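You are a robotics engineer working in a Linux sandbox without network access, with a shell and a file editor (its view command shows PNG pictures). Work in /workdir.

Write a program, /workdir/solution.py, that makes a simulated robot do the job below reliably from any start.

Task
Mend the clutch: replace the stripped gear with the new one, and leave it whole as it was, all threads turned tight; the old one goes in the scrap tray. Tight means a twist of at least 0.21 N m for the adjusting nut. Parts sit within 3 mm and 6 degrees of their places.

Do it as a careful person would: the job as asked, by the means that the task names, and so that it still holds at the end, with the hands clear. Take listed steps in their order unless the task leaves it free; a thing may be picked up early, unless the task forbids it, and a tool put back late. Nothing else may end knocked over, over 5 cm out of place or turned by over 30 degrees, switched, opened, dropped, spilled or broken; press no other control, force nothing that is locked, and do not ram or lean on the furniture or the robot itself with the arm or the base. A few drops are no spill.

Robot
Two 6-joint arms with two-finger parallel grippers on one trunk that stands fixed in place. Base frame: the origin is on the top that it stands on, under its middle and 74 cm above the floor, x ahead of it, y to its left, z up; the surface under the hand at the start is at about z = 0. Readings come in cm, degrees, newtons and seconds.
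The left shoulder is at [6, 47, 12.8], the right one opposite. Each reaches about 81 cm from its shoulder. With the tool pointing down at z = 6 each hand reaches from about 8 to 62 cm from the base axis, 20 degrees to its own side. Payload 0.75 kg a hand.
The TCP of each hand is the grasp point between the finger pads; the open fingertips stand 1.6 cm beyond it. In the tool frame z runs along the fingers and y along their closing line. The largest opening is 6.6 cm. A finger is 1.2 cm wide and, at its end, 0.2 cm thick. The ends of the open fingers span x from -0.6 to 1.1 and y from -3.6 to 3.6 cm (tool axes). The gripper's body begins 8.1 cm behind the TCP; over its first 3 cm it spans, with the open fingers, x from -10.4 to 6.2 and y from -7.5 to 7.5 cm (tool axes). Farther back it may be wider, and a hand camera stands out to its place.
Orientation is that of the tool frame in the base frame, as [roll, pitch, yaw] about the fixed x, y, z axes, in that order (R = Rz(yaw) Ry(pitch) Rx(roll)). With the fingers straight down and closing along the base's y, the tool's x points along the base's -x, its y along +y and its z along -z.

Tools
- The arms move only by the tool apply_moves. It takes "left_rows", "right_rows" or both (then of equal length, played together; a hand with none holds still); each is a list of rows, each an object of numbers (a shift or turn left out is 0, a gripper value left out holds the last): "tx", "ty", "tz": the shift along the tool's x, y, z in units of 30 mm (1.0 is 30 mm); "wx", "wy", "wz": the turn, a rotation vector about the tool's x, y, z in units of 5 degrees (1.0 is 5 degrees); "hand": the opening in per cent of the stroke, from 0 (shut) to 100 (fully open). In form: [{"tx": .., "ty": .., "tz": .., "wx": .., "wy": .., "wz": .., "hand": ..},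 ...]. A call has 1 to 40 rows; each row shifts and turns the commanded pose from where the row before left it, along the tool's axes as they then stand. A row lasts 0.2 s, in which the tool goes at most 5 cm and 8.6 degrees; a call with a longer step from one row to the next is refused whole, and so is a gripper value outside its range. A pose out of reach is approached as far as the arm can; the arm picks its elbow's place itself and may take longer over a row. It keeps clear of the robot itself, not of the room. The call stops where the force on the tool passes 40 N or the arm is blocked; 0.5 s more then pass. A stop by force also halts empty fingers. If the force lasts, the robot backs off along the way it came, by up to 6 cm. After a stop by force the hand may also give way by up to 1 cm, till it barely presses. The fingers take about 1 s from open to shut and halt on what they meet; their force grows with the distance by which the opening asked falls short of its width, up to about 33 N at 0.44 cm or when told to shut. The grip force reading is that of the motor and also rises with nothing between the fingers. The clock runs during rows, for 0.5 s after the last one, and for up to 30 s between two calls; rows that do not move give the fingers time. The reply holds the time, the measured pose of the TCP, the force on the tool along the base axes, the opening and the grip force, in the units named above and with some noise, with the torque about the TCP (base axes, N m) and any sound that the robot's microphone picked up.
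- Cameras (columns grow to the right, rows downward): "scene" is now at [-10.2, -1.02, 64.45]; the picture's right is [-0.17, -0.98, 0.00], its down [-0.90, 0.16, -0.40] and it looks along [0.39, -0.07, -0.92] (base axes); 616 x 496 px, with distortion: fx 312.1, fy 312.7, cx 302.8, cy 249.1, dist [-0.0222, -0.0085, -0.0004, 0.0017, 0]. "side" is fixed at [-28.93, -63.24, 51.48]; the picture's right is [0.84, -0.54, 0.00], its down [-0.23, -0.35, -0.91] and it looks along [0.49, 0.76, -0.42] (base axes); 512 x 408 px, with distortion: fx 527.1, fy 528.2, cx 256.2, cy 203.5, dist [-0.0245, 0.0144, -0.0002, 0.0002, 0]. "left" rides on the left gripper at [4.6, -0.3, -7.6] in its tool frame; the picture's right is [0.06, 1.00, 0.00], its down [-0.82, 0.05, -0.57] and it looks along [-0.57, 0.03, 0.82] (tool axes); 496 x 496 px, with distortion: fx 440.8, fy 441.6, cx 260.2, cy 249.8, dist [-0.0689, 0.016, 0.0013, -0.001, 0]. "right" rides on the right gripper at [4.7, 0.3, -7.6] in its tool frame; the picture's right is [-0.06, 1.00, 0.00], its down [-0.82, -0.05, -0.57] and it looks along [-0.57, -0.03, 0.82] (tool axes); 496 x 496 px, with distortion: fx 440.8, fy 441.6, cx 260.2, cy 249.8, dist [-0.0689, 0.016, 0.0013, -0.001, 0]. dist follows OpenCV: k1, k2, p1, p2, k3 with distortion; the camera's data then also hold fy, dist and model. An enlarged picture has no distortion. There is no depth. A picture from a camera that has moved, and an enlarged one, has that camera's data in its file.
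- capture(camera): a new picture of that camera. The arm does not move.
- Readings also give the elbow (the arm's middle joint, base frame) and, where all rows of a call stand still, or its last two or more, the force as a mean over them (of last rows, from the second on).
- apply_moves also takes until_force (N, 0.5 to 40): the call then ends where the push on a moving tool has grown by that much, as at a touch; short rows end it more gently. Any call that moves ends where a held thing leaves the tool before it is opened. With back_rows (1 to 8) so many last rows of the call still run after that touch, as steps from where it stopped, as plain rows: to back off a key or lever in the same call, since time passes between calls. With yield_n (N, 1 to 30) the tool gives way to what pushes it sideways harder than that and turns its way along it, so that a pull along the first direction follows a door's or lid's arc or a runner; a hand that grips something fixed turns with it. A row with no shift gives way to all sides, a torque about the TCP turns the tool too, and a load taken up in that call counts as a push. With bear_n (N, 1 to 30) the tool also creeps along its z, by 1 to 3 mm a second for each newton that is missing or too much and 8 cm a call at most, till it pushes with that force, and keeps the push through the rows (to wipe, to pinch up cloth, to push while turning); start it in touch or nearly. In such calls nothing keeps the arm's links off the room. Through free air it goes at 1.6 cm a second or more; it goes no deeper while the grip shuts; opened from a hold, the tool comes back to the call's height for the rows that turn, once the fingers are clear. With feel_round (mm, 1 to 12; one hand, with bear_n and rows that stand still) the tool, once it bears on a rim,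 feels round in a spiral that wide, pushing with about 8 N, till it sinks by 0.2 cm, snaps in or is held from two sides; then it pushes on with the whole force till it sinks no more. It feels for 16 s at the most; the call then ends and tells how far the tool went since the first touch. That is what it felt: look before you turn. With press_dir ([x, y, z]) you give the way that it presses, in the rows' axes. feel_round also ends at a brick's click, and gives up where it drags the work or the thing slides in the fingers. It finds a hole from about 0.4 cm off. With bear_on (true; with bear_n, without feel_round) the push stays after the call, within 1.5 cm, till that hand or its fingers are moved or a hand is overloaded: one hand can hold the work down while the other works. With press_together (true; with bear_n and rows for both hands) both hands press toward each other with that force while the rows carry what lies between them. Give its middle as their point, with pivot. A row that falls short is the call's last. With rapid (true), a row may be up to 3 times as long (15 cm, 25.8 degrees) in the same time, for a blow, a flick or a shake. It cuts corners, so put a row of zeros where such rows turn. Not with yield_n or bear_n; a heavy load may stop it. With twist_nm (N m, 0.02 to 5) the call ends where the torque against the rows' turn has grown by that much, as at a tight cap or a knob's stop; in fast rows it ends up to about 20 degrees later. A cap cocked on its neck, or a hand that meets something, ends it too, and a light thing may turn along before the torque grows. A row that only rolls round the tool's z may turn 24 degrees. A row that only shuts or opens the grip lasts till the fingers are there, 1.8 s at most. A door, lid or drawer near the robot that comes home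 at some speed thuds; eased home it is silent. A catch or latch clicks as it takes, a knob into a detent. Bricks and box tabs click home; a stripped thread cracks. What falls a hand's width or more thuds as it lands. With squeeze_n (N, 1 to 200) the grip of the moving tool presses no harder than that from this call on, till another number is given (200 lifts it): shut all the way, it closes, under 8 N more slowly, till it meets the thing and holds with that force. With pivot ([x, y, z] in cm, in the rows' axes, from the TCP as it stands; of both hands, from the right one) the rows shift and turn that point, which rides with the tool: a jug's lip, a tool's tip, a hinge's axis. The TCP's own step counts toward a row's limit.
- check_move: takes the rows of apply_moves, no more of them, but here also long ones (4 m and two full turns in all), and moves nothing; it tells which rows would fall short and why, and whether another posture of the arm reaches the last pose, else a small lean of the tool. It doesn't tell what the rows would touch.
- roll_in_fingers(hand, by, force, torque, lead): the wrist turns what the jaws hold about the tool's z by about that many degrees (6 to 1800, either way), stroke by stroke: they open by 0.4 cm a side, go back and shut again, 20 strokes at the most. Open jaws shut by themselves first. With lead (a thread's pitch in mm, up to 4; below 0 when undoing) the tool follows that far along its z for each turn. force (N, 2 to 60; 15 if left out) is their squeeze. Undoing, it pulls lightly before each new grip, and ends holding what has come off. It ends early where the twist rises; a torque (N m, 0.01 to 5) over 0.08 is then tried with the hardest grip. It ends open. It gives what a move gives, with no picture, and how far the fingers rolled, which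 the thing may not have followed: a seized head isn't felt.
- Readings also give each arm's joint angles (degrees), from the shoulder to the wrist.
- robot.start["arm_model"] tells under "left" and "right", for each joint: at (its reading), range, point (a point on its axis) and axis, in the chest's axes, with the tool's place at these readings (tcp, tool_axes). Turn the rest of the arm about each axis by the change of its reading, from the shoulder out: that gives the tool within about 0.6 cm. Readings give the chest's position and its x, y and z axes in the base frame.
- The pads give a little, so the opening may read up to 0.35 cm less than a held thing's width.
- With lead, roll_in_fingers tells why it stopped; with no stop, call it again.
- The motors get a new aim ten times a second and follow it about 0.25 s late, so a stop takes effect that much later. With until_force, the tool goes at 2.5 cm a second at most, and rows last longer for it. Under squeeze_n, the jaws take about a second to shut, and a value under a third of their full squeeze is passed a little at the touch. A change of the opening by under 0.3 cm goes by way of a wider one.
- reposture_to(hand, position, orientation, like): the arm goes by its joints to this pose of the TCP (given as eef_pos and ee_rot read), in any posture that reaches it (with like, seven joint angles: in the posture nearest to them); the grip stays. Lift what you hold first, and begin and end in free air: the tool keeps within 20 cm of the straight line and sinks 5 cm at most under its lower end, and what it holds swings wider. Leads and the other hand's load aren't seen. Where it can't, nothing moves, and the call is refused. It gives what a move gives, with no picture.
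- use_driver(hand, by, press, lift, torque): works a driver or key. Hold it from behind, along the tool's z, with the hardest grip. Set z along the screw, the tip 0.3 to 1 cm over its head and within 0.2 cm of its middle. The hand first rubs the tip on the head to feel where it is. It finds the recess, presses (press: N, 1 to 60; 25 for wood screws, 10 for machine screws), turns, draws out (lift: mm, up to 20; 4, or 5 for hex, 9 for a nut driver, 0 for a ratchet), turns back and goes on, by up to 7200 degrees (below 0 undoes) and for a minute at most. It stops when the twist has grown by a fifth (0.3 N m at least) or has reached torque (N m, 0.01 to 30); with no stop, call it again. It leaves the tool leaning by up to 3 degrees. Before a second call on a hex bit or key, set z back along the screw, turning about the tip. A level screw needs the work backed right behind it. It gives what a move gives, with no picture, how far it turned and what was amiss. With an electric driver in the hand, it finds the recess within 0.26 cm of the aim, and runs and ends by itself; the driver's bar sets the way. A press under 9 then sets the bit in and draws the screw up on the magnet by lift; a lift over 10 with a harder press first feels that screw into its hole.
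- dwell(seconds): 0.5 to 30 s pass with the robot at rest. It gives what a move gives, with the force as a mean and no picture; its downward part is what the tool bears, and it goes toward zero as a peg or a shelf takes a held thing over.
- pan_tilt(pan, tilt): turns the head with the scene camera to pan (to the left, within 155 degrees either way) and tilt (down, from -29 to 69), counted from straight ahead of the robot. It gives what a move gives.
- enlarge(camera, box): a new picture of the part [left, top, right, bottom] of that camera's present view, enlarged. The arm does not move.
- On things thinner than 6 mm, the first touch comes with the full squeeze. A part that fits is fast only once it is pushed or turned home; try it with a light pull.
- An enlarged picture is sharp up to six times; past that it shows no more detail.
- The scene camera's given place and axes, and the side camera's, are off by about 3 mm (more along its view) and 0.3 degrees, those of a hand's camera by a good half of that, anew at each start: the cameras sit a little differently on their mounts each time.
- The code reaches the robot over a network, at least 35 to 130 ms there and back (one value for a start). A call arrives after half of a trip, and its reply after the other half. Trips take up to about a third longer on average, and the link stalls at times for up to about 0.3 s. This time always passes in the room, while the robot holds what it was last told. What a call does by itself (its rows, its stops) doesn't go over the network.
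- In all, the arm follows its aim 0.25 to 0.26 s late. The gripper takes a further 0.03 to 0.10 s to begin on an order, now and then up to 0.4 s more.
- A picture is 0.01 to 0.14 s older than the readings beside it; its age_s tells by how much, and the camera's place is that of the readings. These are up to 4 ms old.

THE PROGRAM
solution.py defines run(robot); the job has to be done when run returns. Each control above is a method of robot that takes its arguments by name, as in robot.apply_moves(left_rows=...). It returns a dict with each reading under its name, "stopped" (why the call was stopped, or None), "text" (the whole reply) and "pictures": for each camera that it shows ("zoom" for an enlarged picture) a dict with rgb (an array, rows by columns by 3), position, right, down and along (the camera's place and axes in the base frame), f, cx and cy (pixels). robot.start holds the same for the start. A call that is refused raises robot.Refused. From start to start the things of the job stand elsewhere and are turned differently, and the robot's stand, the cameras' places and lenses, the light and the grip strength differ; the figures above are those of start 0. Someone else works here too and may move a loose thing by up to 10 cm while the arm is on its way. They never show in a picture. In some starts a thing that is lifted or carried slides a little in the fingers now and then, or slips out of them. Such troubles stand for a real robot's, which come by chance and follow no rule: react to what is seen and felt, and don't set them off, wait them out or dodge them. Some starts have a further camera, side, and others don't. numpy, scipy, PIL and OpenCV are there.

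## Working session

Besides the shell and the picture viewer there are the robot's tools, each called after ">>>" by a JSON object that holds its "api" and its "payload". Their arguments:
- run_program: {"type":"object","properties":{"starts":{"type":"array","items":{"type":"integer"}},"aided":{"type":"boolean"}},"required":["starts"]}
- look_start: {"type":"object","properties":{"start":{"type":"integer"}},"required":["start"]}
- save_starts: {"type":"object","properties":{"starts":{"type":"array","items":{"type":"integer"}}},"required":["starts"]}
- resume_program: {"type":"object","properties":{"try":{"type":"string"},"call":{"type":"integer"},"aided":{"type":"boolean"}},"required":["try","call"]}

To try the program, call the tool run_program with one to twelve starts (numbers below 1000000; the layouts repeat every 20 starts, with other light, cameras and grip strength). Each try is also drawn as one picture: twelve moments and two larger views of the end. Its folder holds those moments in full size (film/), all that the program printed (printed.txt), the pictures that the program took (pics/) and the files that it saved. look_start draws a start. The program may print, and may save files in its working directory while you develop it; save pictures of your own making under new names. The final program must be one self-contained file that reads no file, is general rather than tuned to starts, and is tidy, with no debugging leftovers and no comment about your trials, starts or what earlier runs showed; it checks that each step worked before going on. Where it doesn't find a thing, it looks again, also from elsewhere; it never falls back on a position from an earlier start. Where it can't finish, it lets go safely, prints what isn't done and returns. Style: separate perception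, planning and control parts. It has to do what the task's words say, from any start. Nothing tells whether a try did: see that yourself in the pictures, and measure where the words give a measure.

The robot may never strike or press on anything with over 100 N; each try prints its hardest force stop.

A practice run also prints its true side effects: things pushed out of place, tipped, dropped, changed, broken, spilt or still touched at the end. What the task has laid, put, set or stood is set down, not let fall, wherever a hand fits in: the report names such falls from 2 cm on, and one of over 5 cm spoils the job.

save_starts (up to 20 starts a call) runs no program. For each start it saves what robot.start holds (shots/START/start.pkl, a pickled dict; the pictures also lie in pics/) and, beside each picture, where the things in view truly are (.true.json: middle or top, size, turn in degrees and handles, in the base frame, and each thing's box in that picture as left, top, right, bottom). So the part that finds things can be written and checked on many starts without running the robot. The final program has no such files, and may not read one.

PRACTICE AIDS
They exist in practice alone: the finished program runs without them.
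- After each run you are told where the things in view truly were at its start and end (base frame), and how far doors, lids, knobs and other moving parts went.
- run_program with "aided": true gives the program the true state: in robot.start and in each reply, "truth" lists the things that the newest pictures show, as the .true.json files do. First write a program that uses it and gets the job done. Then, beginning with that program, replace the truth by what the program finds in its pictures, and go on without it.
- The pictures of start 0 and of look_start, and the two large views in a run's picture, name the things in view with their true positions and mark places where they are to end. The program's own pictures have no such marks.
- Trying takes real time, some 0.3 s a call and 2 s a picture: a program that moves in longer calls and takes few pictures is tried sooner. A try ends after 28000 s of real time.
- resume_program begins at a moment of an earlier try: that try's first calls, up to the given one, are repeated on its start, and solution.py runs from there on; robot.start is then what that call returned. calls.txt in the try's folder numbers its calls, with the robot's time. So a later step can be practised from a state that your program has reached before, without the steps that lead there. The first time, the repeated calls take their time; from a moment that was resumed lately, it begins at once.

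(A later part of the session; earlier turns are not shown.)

View /workdir/runs/048_start227/film.png

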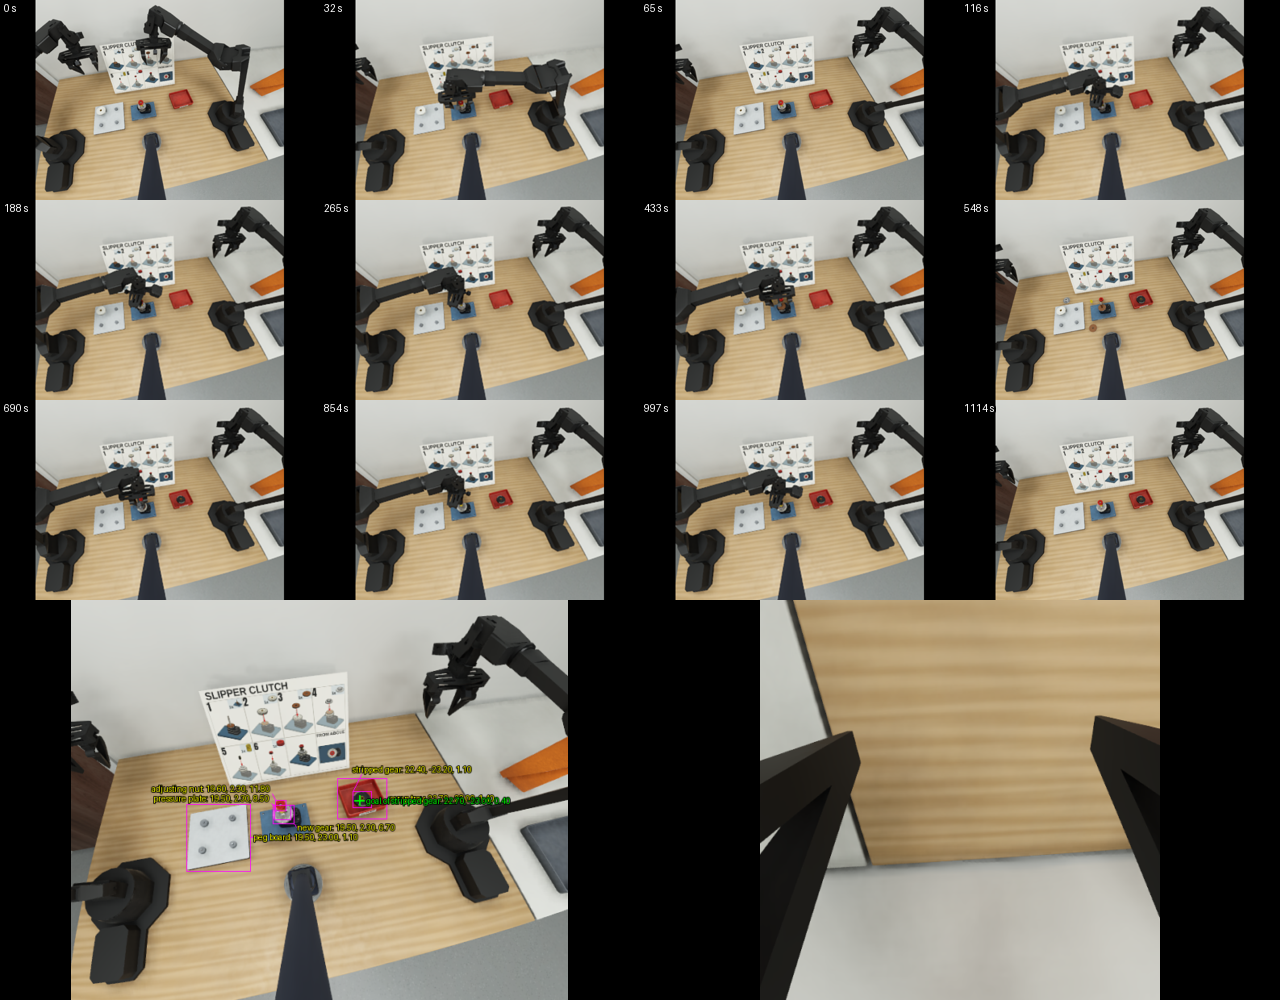

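View /workdir/runs/048_start236/film.png

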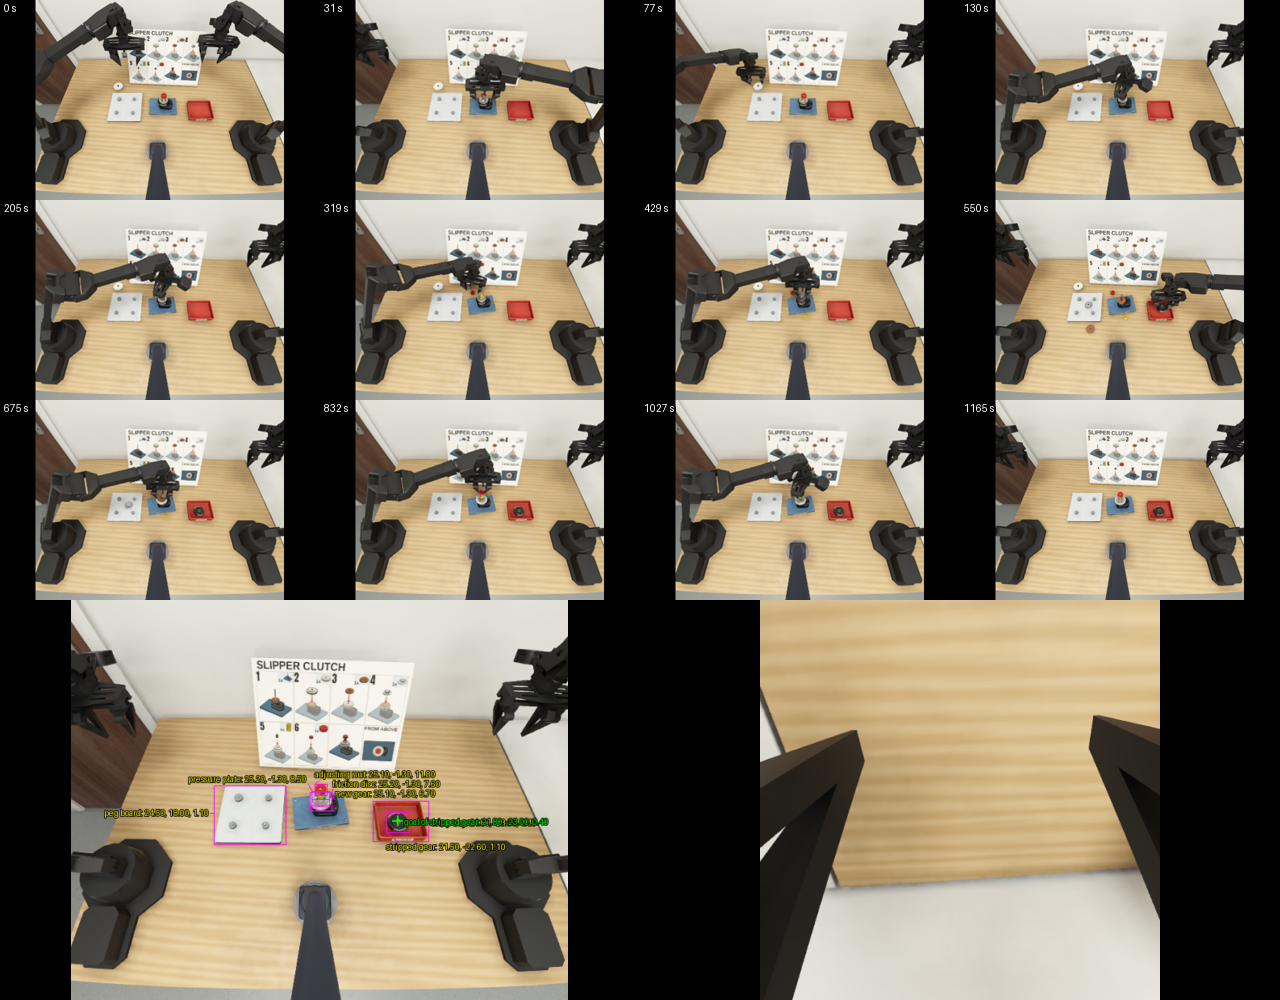

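>>> {"api": "run_program", "payload": {"starts": [237,238,239,5240,17241,40242,88243,123444,250245,377246,500247,731248]}}

```text
start 237: the program ran to its end; ended at 1136 s after 627 calls; force stops 0; side effects: none; picture: runs/049_start237/film.png
truly, at the start (base frame, cm): new gear middle [15.1, 12.3, 2.1], turned 30.0 degrees; friction disc middle [14.5, 7.0, 7.6], turned -90.0 degrees; pressure plate middle [14.5, 7.0, 8.5], turned -90.0 degrees; clutch spring middle [14.5, 7.0, 10.1], turned -90.0 degrees; adjusting nut middle [14.5, 7.0, 11.8], turned -90.0 degrees; stripped gear middle [14.5, 7.0, 6.7], turned -90.0 degrees; scrap tray top [13.5, -13.7, 0.4], turned -94.0 degrees; clutch leaflet middle [40.1, 10.9, 13.3], turned -93.0 degrees; peg board middle [17.0, 28.3, 1.1], turned -100.0 degrees; gearbox stand middle [14.5, 7.0, 6.1], turned -90.0 degrees
truly, at the end (base frame, cm): new gear middle [14.6, 6.8, 6.7], turned -16.0 degrees; friction disc middle [14.6, 6.8, 7.6], turned -165.0 degrees; pressure plate middle [14.6, 6.8, 8.5], turned -152.0 degrees; clutch spring middle [14.6, 6.8, 10.1], turned -90.0 degrees; adjusting nut middle [14.6, 6.8, 11.8], turned 54.0 degrees; stripped gear middle [13.9, -13.7, 1.1], turned -89.0 degrees; scrap tray top [13.5, -13.7, 0.4], turned -94.0 degrees; peg board middle [17.1, 28.5, 1.1], turned -100.0 degrees; clutch leaflet middle [40.1, 10.9, 13.3], turned -93.0 degrees; scrap tray middle [13.5, -13.7, 1.4], turned -94.0 degrees
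The clutch is mended, its nut is tight and the stripped gear is in the tray.

start 238: the program ran to its end; ended at 1187 s after 645 calls; force stops 0; side effects: none; picture: runs/049_start238/film.png
truly, at the start (base frame, cm): new gear middle [14.5, 13.4, 2.1], turned 56.0 degrees; friction disc middle [14.5, 7.0, 7.6], turned -90.0 degrees; pressure plate middle [14.5, 7.0, 8.5], turned -90.0 degrees; clutch spring middle [14.5, 7.0, 10.1], turned -90.0 degrees; adjusting nut middle [14.5, 7.0, 11.8], turned -90.0 degrees; stripped gear middle [14.5, 7.0, 6.7], turned -90.0 degrees; scrap tray top [21.4, -16.0, 0.4], turned -97.0 degrees; clutch leaflet middle [40.2, 8.5, 13.3], turned -87.0 degrees; peg board middle [14.5, 28.0, 1.1], turned -90.0 degrees; gearbox stand middle [14.5, 7.0, 6.1], turned -90.0 degrees; scrap tray middle [21.4, -16.0, 1.4], turned -97.0 degrees
truly, at the end (base frame, cm): new gear middle [14.4, 6.8, 6.7], turned -4.0 degrees; friction disc middle [14.4, 6.8, 7.6], turned -89.0 degrees; pressure plate middle [14.4, 6.8, 8.5], turned -89.0 degrees; clutch spring middle [14.4, 6.8, 10.1], turned -90.0 degrees; adjusting nut middle [14.4, 6.8, 11.8], turned 40.0 degrees; stripped gear middle [21.4, -16.2, 1.1], turned -89.0 degrees; scrap tray top [21.4, -16.0, 0.4], turned -97.0 degrees; peg board middle [14.5, 28.0, 1.1], turned -90.0 degrees; scrap tray middle [21.4, -16.0, 1.4], turned -97.0 degrees; clutch leaflet middle [40.2, 8.5, 13.3], turned -87.0 degrees
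The clutch is mended, its nut is tight and the stripped gear is in the tray.

start 239: the program ran to its end; ended at 1125 s after 595 calls; force stops 0; side effects: none; picture: runs/049_start239/film.png
truly, at the start (base frame, cm): new gear middle [11.4, 13.0, 2.1], turned 0.0 degrees; friction disc middle [14.5, 7.0, 7.6], turned -90.0 degrees; pressure plate middle [14.5, 7.0, 8.5], turned -90.0 degrees; clutch spring middle [14.5, 7.0, 10.1], turned -90.0 degrees; adjusting nut middle [14.5, 7.0, 11.8], turned -90.0 degrees; stripped gear middle [14.5, 7.0, 6.7], turned -90.0 degrees; scrap tray top [17.4, -16.6, 0.4], turned -95.0 degrees; clutch leaflet middle [41.8, 6.7, 13.3], turned -90.0 degrees; peg board middle [14.6, 27.9, 1.1], turned -85.0 degrees; gearbox stand middle [14.5, 7.0, 6.1], turned -90.0 degrees
truly, at the end (base frame, cm): new gear middle [14.3, 7.3, 6.7], turned -78.0 degrees; friction disc middle [14.3, 7.3, 7.6], turned -76.0 degrees; pressure plate middle [14.3, 7.3, 8.5], turned -92.0 degrees; clutch spring middle [14.3, 7.3, 10.1], turned -94.0 degrees; adjusting nut middle [14.3, 7.3, 11.8], turned -48.0 degrees; stripped gear middle [17.6, -16.7, 1.1], turned -89.0 degrees; scrap tray top [17.4, -16.6, 0.4], turned -95.0 degrees; peg board middle [14.6, 27.9, 1.1], turned -85.0 degrees; scrap tray middle [17.4, -16.6, 1.4], turned -95.0 degrees; clutch leaflet middle [41.8, 6.7, 13.3], turned -90.0 degrees
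The clutch is mended, its nut is tight and the stripped gear is in the tray.

start 5240: the program ran to its end; ended at 1127 s after 618 calls; force stops 0; side effects: none; picture: runs/049_start5240/film.png
truly, at the start (base frame, cm): new gear middle [23.1, 5.1, 0.7], turned -68.0 degrees; friction disc middle [14.5, 7.0, 7.6], turned -90.0 degrees; pressure plate middle [14.5, 7.0, 8.5], turned -90.0 degrees; clutch spring middle [14.5, 7.0, 10.1], turned -90.0 degrees; adjusting nut middle [14.5, 7.0, 11.8], turned -90.0 degrees; stripped gear middle [14.5, 7.0, 6.7], turned -90.0 degrees; scrap tray top [18.7, -18.3, 0.4], turned -112.0 degrees; clutch leaflet middle [40.0, 8.9, 13.3], turned -89.0 degrees; peg board middle [18.8, 29.9, 1.1], turned -93.0 degrees; scrap tray middle [18.7, -18.3, 1.4], turned -112.0 degrees; gearbox stand middle [14.5, 7.0, 6.1], turned -90.0 degrees
truly, at the end (base frame, cm): new gear middle [14.8, 7.8, 6.7], turned -72.0 degrees; friction disc middle [14.8, 7.8, 7.6], turned -87.0 degrees; pressure plate middle [14.7, 7.8, 8.5], turned -81.0 degrees; clutch spring middle [14.8, 7.8, 10.1], turned -30.0 degrees; adjusting nut middle [14.8, 7.8, 11.8], turned 75.0 degrees; stripped gear middle [18.9, -17.7, 1.1], turned -85.0 degrees; scrap tray top [18.7, -18.3, 0.4], turned -112.0 degrees; peg board middle [18.8, 29.9, 1.1], turned -93.0 degrees; scrap tray middle [18.7, -18.3, 1.4], turned -112.0 degrees; clutch leaflet middle [40.0, 8.9, 13.3], turned -89.0 degrees
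The clutch is mended, its nut is tight and the stripped gear is in the tray.

start 17241: the program ran to its end; ended at 1116 s after 609 calls; force stops 0; side effects: none; picture: runs/049_start17241/film.png
truly, at the start (base frame, cm): new gear middle [24.0, 22.2, 2.4], turned -90.0 degrees; friction disc middle [19.5, -3.0, 7.6], turned -90.0 degrees; pressure plate middle [19.5, -3.0, 8.5], turned -90.0 degrees; clutch spring middle [19.5, -3.0, 10.1], turned -90.0 degrees; adjusting nut middle [19.5, -3.0, 11.8], turned -90.0 degrees; stripped gear middle [19.5, -3.0, 6.7], turned -90.0 degrees; scrap tray top [15.7, -25.7, 0.4], turned -71.0 degrees; clutch leaflet middle [47.3, -4.4, 13.3], turned -90.0 degrees; gearbox stand middle [19.5, -3.0, 6.1], turned -90.0 degrees; scrap tray middle [15.7, -25.7, 1.4], turned -71.0 degrees; peg board middle [19.5, 18.0, 1.1], turned -90.0 degrees
truly, at the end (base frame, cm): new gear middle [19.5, -2.6, 6.7], turned -92.0 degrees; friction disc middle [19.5, -2.6, 7.6], turned -89.0 degrees; pressure plate middle [19.5, -2.5, 8.5], turned -80.0 degrees; clutch spring middle [19.5, -2.5, 10.1], turned -116.0 degrees; adjusting nut middle [19.5, -2.5, 11.8], turned 25.0 degrees; stripped gear middle [15.1, -25.1, 1.1], turned -88.0 degrees; scrap tray top [15.7, -25.7, 0.4], turned -71.0 degrees; scrap tray middle [15.7, -25.7, 1.4], turned -71.0 degrees; peg board middle [19.5, 18.0, 1.1], turned -90.0 degrees; clutch leaflet middle [47.3, -4.4, 13.3], turned -90.0 degrees
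The clutch is mended, its nut is tight and the stripped gear is in the tray.

start 40242: the program ran to its end; ended at 1137 s after 622 calls; force stops 0; side effects: none; picture: runs/049_start40242/film.png
truly, at the start (base frame, cm): new gear middle [18.4, 13.0, 2.1], turned -120.0 degrees; friction disc middle [14.5, 7.0, 7.6], turned -90.0 degrees; pressure plate middle [14.5, 7.0, 8.5], turned -90.0 degrees; clutch spring middle [14.5, 7.0, 10.1], turned -90.0 degrees; adjusting nut middle [14.5, 7.0, 11.8], turned -90.0 degrees; stripped gear middle [14.5, 7.0, 6.7], turned -90.0 degrees; scrap tray top [14.1, -14.8, 0.4], turned -120.0 degrees; clutch leaflet middle [39.4, -1.3, 13.3], turned -86.0 degrees; gearbox stand middle [14.5, 7.0, 6.1], turned -90.0 degrees; scrap tray middle [14.1, -14.8, 1.4], turned -120.0 degrees; peg board middle [14.9, 29.9, 1.1], turned -87.0 degrees
truly, at the end (base frame, cm): new gear middle [13.9, 7.5, 6.7], turned -141.0 degrees; friction disc middle [13.9, 7.5, 7.6], turned -95.0 degrees; pressure plate middle [13.9, 7.5, 8.5], turned -95.0 degrees; clutch spring middle [13.9, 7.6, 10.1], turned -75.0 degrees; adjusting nut middle [13.9, 7.6, 11.8], turned -145.0 degrees; stripped gear middle [13.8, -14.6, 1.1], turned -89.0 degrees; scrap tray top [14.1, -14.8, 0.4], turned -120.0 degrees; peg board middle [14.9, 29.9, 1.1], turned -87.0 degrees; scrap tray middle [14.1, -14.8, 1.4], turned -120.0 degrees
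The clutch is mended, its nut is tight and the stripped gear is in the tray.

start 88243: the program ran to its end; ended at 1163 s after 642 calls; force stops 0; side effects: none; picture: runs/049_start88243/film.png
truly, at the start (base frame, cm): new gear middle [19.0, 22.2, 2.4], turned -90.0 degrees; friction disc middle [14.5, -3.0, 7.6], turned -90.0 degrees; pressure plate middle [14.5, -3.0, 8.5], turned -90.0 degrees; clutch spring middle [14.5, -3.0, 10.1], turned -90.0 degrees; adjusting nut middle [14.5, -3.0, 11.8], turned -90.0 degrees; stripped gear middle [14.5, -3.0, 6.7], turned -90.0 degrees; scrap tray top [12.8, -26.8, 0.4], turned -94.0 degrees; clutch leaflet middle [40.5, 4.8, 13.3], turned -88.0 degrees; scrap tray middle [12.8, -26.8, 1.4], turned -94.0 degrees; gearbox stand middle [14.5, -3.0, 6.1], turned -90.0 degrees; peg board middle [14.5, 18.0, 1.1], turned -90.0 degrees
truly, at the end (base frame, cm): new gear middle [14.5, -2.8, 6.7], turned -91.0 degrees; friction disc middle [14.5, -2.7, 7.6], turned 75.0 degrees; pressure plate middle [14.5, -2.8, 8.5], turned -91.0 degrees; clutch spring middle [14.4, -2.8, 10.1], turned -90.0 degrees; adjusting nut middle [14.5, -2.7, 11.8], turned 161.0 degrees; stripped gear middle [12.6, -26.8, 1.1], turned -89.0 degrees; scrap tray top [12.8, -26.8, 0.4], turned -94.0 degrees; scrap tray middle [12.8, -26.8, 1.4], turned -94.0 degrees; peg board middle [14.5, 18.0, 1.1], turned -90.0 degrees; clutch leaflet middle [40.5, 4.8, 13.3], turned -88.0 degrees
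The clutch is mended, its nut is tight and the stripped gear is in the tray.

start 123444: the program ran to its end; ended at 1106 s after 627 calls; force stops 0; side effects: none; picture: runs/049_start123444/film.png
truly, at the start (base frame, cm): new gear middle [24.0, 27.2, 2.4], turned -90.0 degrees; friction disc middle [19.5, 2.0, 7.6], turned -90.0 degrees; pressure plate middle [19.5, 2.0, 8.5], turned -90.0 degrees; clutch spring middle [19.5, 2.0, 10.1], turned -90.0 degrees; adjusting nut middle [19.5, 2.0, 11.8], turned -90.0 degrees; stripped gear middle [19.5, 2.0, 6.7], turned -90.0 degrees; scrap tray top [18.2, -22.3, 0.4], turned -105.0 degrees; clutch leaflet middle [44.4, 4.5, 13.3], turned -82.0 degrees; peg board middle [19.5, 23.0, 1.1], turned -90.0 degrees; gearbox stand middle [19.5, 2.0, 6.1], turned -90.0 degrees; scrap tray middle [18.2, -22.3, 1.4], turned -105.0 degrees
truly, at the end (base frame, cm): new gear middle [19.5, 2.1, 6.7], turned -90.0 degrees; friction disc middle [19.5, 2.1, 7.6], turned -90.0 degrees; pressure plate middle [19.5, 2.2, 8.5], turned -90.0 degrees; clutch spring middle [19.5, 2.1, 10.1], turned -90.0 degrees; adjusting nut middle [19.5, 2.1, 11.8], turned -76.0 degrees; stripped gear middle [18.3, -22.6, 1.1], turned -96.0 degrees; scrap tray top [18.2, -22.3, 0.4], turned -105.0 degrees; peg board middle [19.5, 23.0, 1.1], turned -90.0 degrees; scrap tray middle [18.2, -22.3, 1.4], turned -105.0 degrees
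The clutch is mended, its nut is tight and the stripped gear is in the tray.

start 250245: the program ran to its end; ended at 1075 s after 596 calls; force stops 0; side effects: none; picture: runs/049_start250245/film.png
truly, at the start (base frame, cm): new gear middle [24.0, 27.2, 2.4], turned -90.0 degrees; friction disc middle [19.5, 2.0, 7.6], turned -90.0 degrees; pressure plate middle [19.5, 2.0, 8.5], turned -90.0 degrees; clutch spring middle [19.5, 2.0, 10.1], turned -90.0 degrees; adjusting nut middle [19.5, 2.0, 11.8], turned -90.0 degrees; stripped gear middle [19.5, 2.0, 6.7], turned -90.0 degrees; scrap tray top [15.5, -23.3, 0.4], turned -74.0 degrees; clutch leaflet middle [44.7, 3.0, 13.3], turned -88.0 degrees; gearbox stand middle [19.5, 2.0, 6.1], turned -90.0 degrees; peg board middle [19.5, 23.0, 1.1], turned -90.0 degrees; scrap tray middle [15.5, -23.3, 1.4], turned -74.0 degrees
truly, at the end (base frame, cm): new gear middle [20.3, 2.6, 6.7], turned -90.0 degrees; friction disc middle [20.3, 2.7, 7.6], turned -83.0 degrees; pressure plate middle [20.3, 2.7, 8.5], turned -71.0 degrees; clutch spring middle [20.3, 2.6, 10.1], turned -54.0 degrees; adjusting nut middle [20.2, 2.7, 11.8], turned -86.0 degrees; stripped gear middle [16.2, -23.4, 1.1], turned -84.0 degrees; scrap tray top [15.5, -23.3, 0.4], turned -74.0 degrees; peg board middle [19.5, 23.0, 1.1], turned -90.0 degrees; scrap tray middle [15.5, -23.3, 1.4], turned -74.0 degrees
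The clutch is mended, its nut is tight and the stripped gear is in the tray.

start 377246: the program ran to its end; ended at 1109 s after 608 calls; force stops 0; side effects: none; picture: runs/049_start377246/film.png
truly, at the start (base frame, cm): new gear middle [21.7, 9.9, 1.2], turned 121.0 degrees; friction disc middle [14.5, 7.0, 7.6], turned -90.0 degrees; pressure plate middle [14.5, 7.0, 8.5], turned -90.0 degrees; clutch spring middle [14.5, 7.0, 10.1], turned -90.0 degrees; adjusting nut middle [14.5, 7.0, 11.8], turned -90.0 degrees; stripped gear middle [14.5, 7.0, 6.7], turned -90.0 degrees; scrap tray top [12.0, -12.9, 0.4], turned -66.0 degrees; peg board middle [15.3, 29.3, 1.1], turned -75.0 degrees; clutch leaflet middle [41.8, 4.0, 13.3], turned -89.0 degrees
truly, at the end (base frame, cm): new gear middle [14.5, 6.9, 6.7], turned 166.0 degrees; friction disc middle [14.5, 6.9, 7.6], turned -90.0 degrees; pressure plate middle [14.5, 6.9, 8.5], turned -90.0 degrees; clutch spring middle [14.6, 6.9, 10.1], turned -90.0 degrees; adjusting nut middle [14.5, 7.0, 11.8], turned 150.0 degrees; stripped gear middle [12.1, -12.6, 1.1], turned -89.0 degrees; scrap tray top [12.0, -12.9, 0.4], turned -66.0 degrees; peg board middle [15.3, 29.3, 1.1], turned -75.0 degrees; scrap tray middle [12.0, -12.9, 1.4], turned -66.0 degrees
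The clutch is mended, its nut is tight and the stripped gear is in the tray.

start 500247: the program ran to its end; ended at 1067 s after 599 calls; force stops 0; side effects: none; picture: runs/049_start500247/film.png
truly, at the start (base frame, cm): new gear middle [24.0, 27.2, 2.4], turned -90.0 degrees; friction disc middle [19.5, 2.0, 7.6], turned -90.0 degrees; pressure plate middle [19.5, 2.0, 8.5], turned -90.0 degrees; clutch spring middle [19.5, 2.0, 10.1], turned -90.0 degrees; adjusting nut middle [19.5, 2.0, 11.8], turned -90.0 degrees; stripped gear middle [19.5, 2.0, 6.7], turned -90.0 degrees; scrap tray top [22.7, -23.0, 0.4], turned -86.0 degrees; clutch leaflet middle [45.6, -1.9, 13.3], turned -90.0 degrees; scrap tray middle [22.7, -23.0, 1.4], turned -86.0 degrees; peg board middle [19.5, 23.0, 1.1], turned -90.0 degrees; gearbox stand middle [19.5, 2.0, 6.1], turned -90.0 degrees
truly, at the end (base frame, cm): new gear middle [19.5, 2.0, 6.7], turned -90.0 degrees; friction disc middle [19.5, 2.0, 7.6], turned -91.0 degrees; pressure plate middle [19.5, 2.0, 8.5], turned -91.0 degrees; clutch spring middle [19.5, 1.9, 10.1], turned -92.0 degrees; adjusting nut middle [19.5, 2.0, 11.8], turned 105.0 degrees; stripped gear middle [22.7, -22.5, 1.1], turned -90.0 degrees; scrap tray top [22.7, -23.0, 0.4], turned -86.0 degrees; scrap tray middle [22.7, -23.0, 1.4], turned -86.0 degrees; peg board middle [19.5, 23.0, 1.1], turned -90.0 degrees
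The clutch is mended, its nut is tight and the stripped gear is in the tray.

start 731248: the program ran to its end; ended at 1142 s after 622 calls; force stops 0; side effects: none; picture: runs/049_start731248/film.png
truly, at the start (base frame, cm): new gear middle [24.0, 27.2, 2.4], turned -90.0 degrees; friction disc middle [19.5, 2.0, 7.6], turned -90.0 degrees; pressure plate middle [19.5, 2.0, 8.5], turned -90.0 degrees; clutch spring middle [19.5, 2.0, 10.1], turned -90.0 degrees; adjusting nut middle [19.5, 2.0, 11.8], turned -90.0 degrees; stripped gear middle [19.5, 2.0, 6.7], turned -90.0 degrees; scrap tray top [22.7, -21.5, 0.4], turned -65.0 degrees; clutch leaflet middle [45.1, -1.9, 13.3], turned -86.0 degrees; peg board middle [19.5, 23.0, 1.1], turned -90.0 degrees; scrap tray middle [22.7, -21.5, 1.4], turned -65.0 degrees; gearbox stand middle [19.5, 2.0, 6.1], turned -90.0 degrees
truly, at the end (base frame, cm): new gear middle [19.5, 1.9, 6.7], turned -90.0 degrees; friction disc middle [19.5, 2.0, 7.6], turned -61.0 degrees; pressure plate middle [19.5, 1.9, 8.5], turned -90.0 degrees; clutch spring middle [19.5, 2.0, 10.1], turned -90.0 degrees; adjusting nut middle [19.5, 2.0, 11.8], turned -91.0 degrees; stripped gear middle [22.4, -21.4, 1.1], turned -91.0 degrees; scrap tray top [22.7, -21.5, 0.4], turned -65.0 degrees; scrap tray middle [22.7, -21.5, 1.4], turned -65.0 degrees; peg board middle [19.5, 23.0, 1.1], turned -90.0 degrees
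The clutch is mended, its nut is tight and the stripped gear is in the tray.
```

```bash
cd /workdir; cmp solution.py runs/049_start237/solution.py && cmp solution.py runs/048_start225/solution.py && echo same; grep -n -E "^(import|from) " solution.py; grep -n "print(" solution.py
```

```text
same
7:from collections import namedtuple
8:from dataclasses import dataclass
10:import cv2
11:import numpy as np
12:from scipy.ndimage import map_coordinates
13:from scipy.spatial.transform import Rotation
1746:                print(f"{part.name}: {setback}")
1769:            print(f"Stopped: {trouble}. Not done: {', '.join(left_over)}.")
1772:        print("The clutch is mended, its nut is tight and the stripped gear is in the tray.")
1776:        print(f"The hands could not be moved clear: {trouble}.")
```

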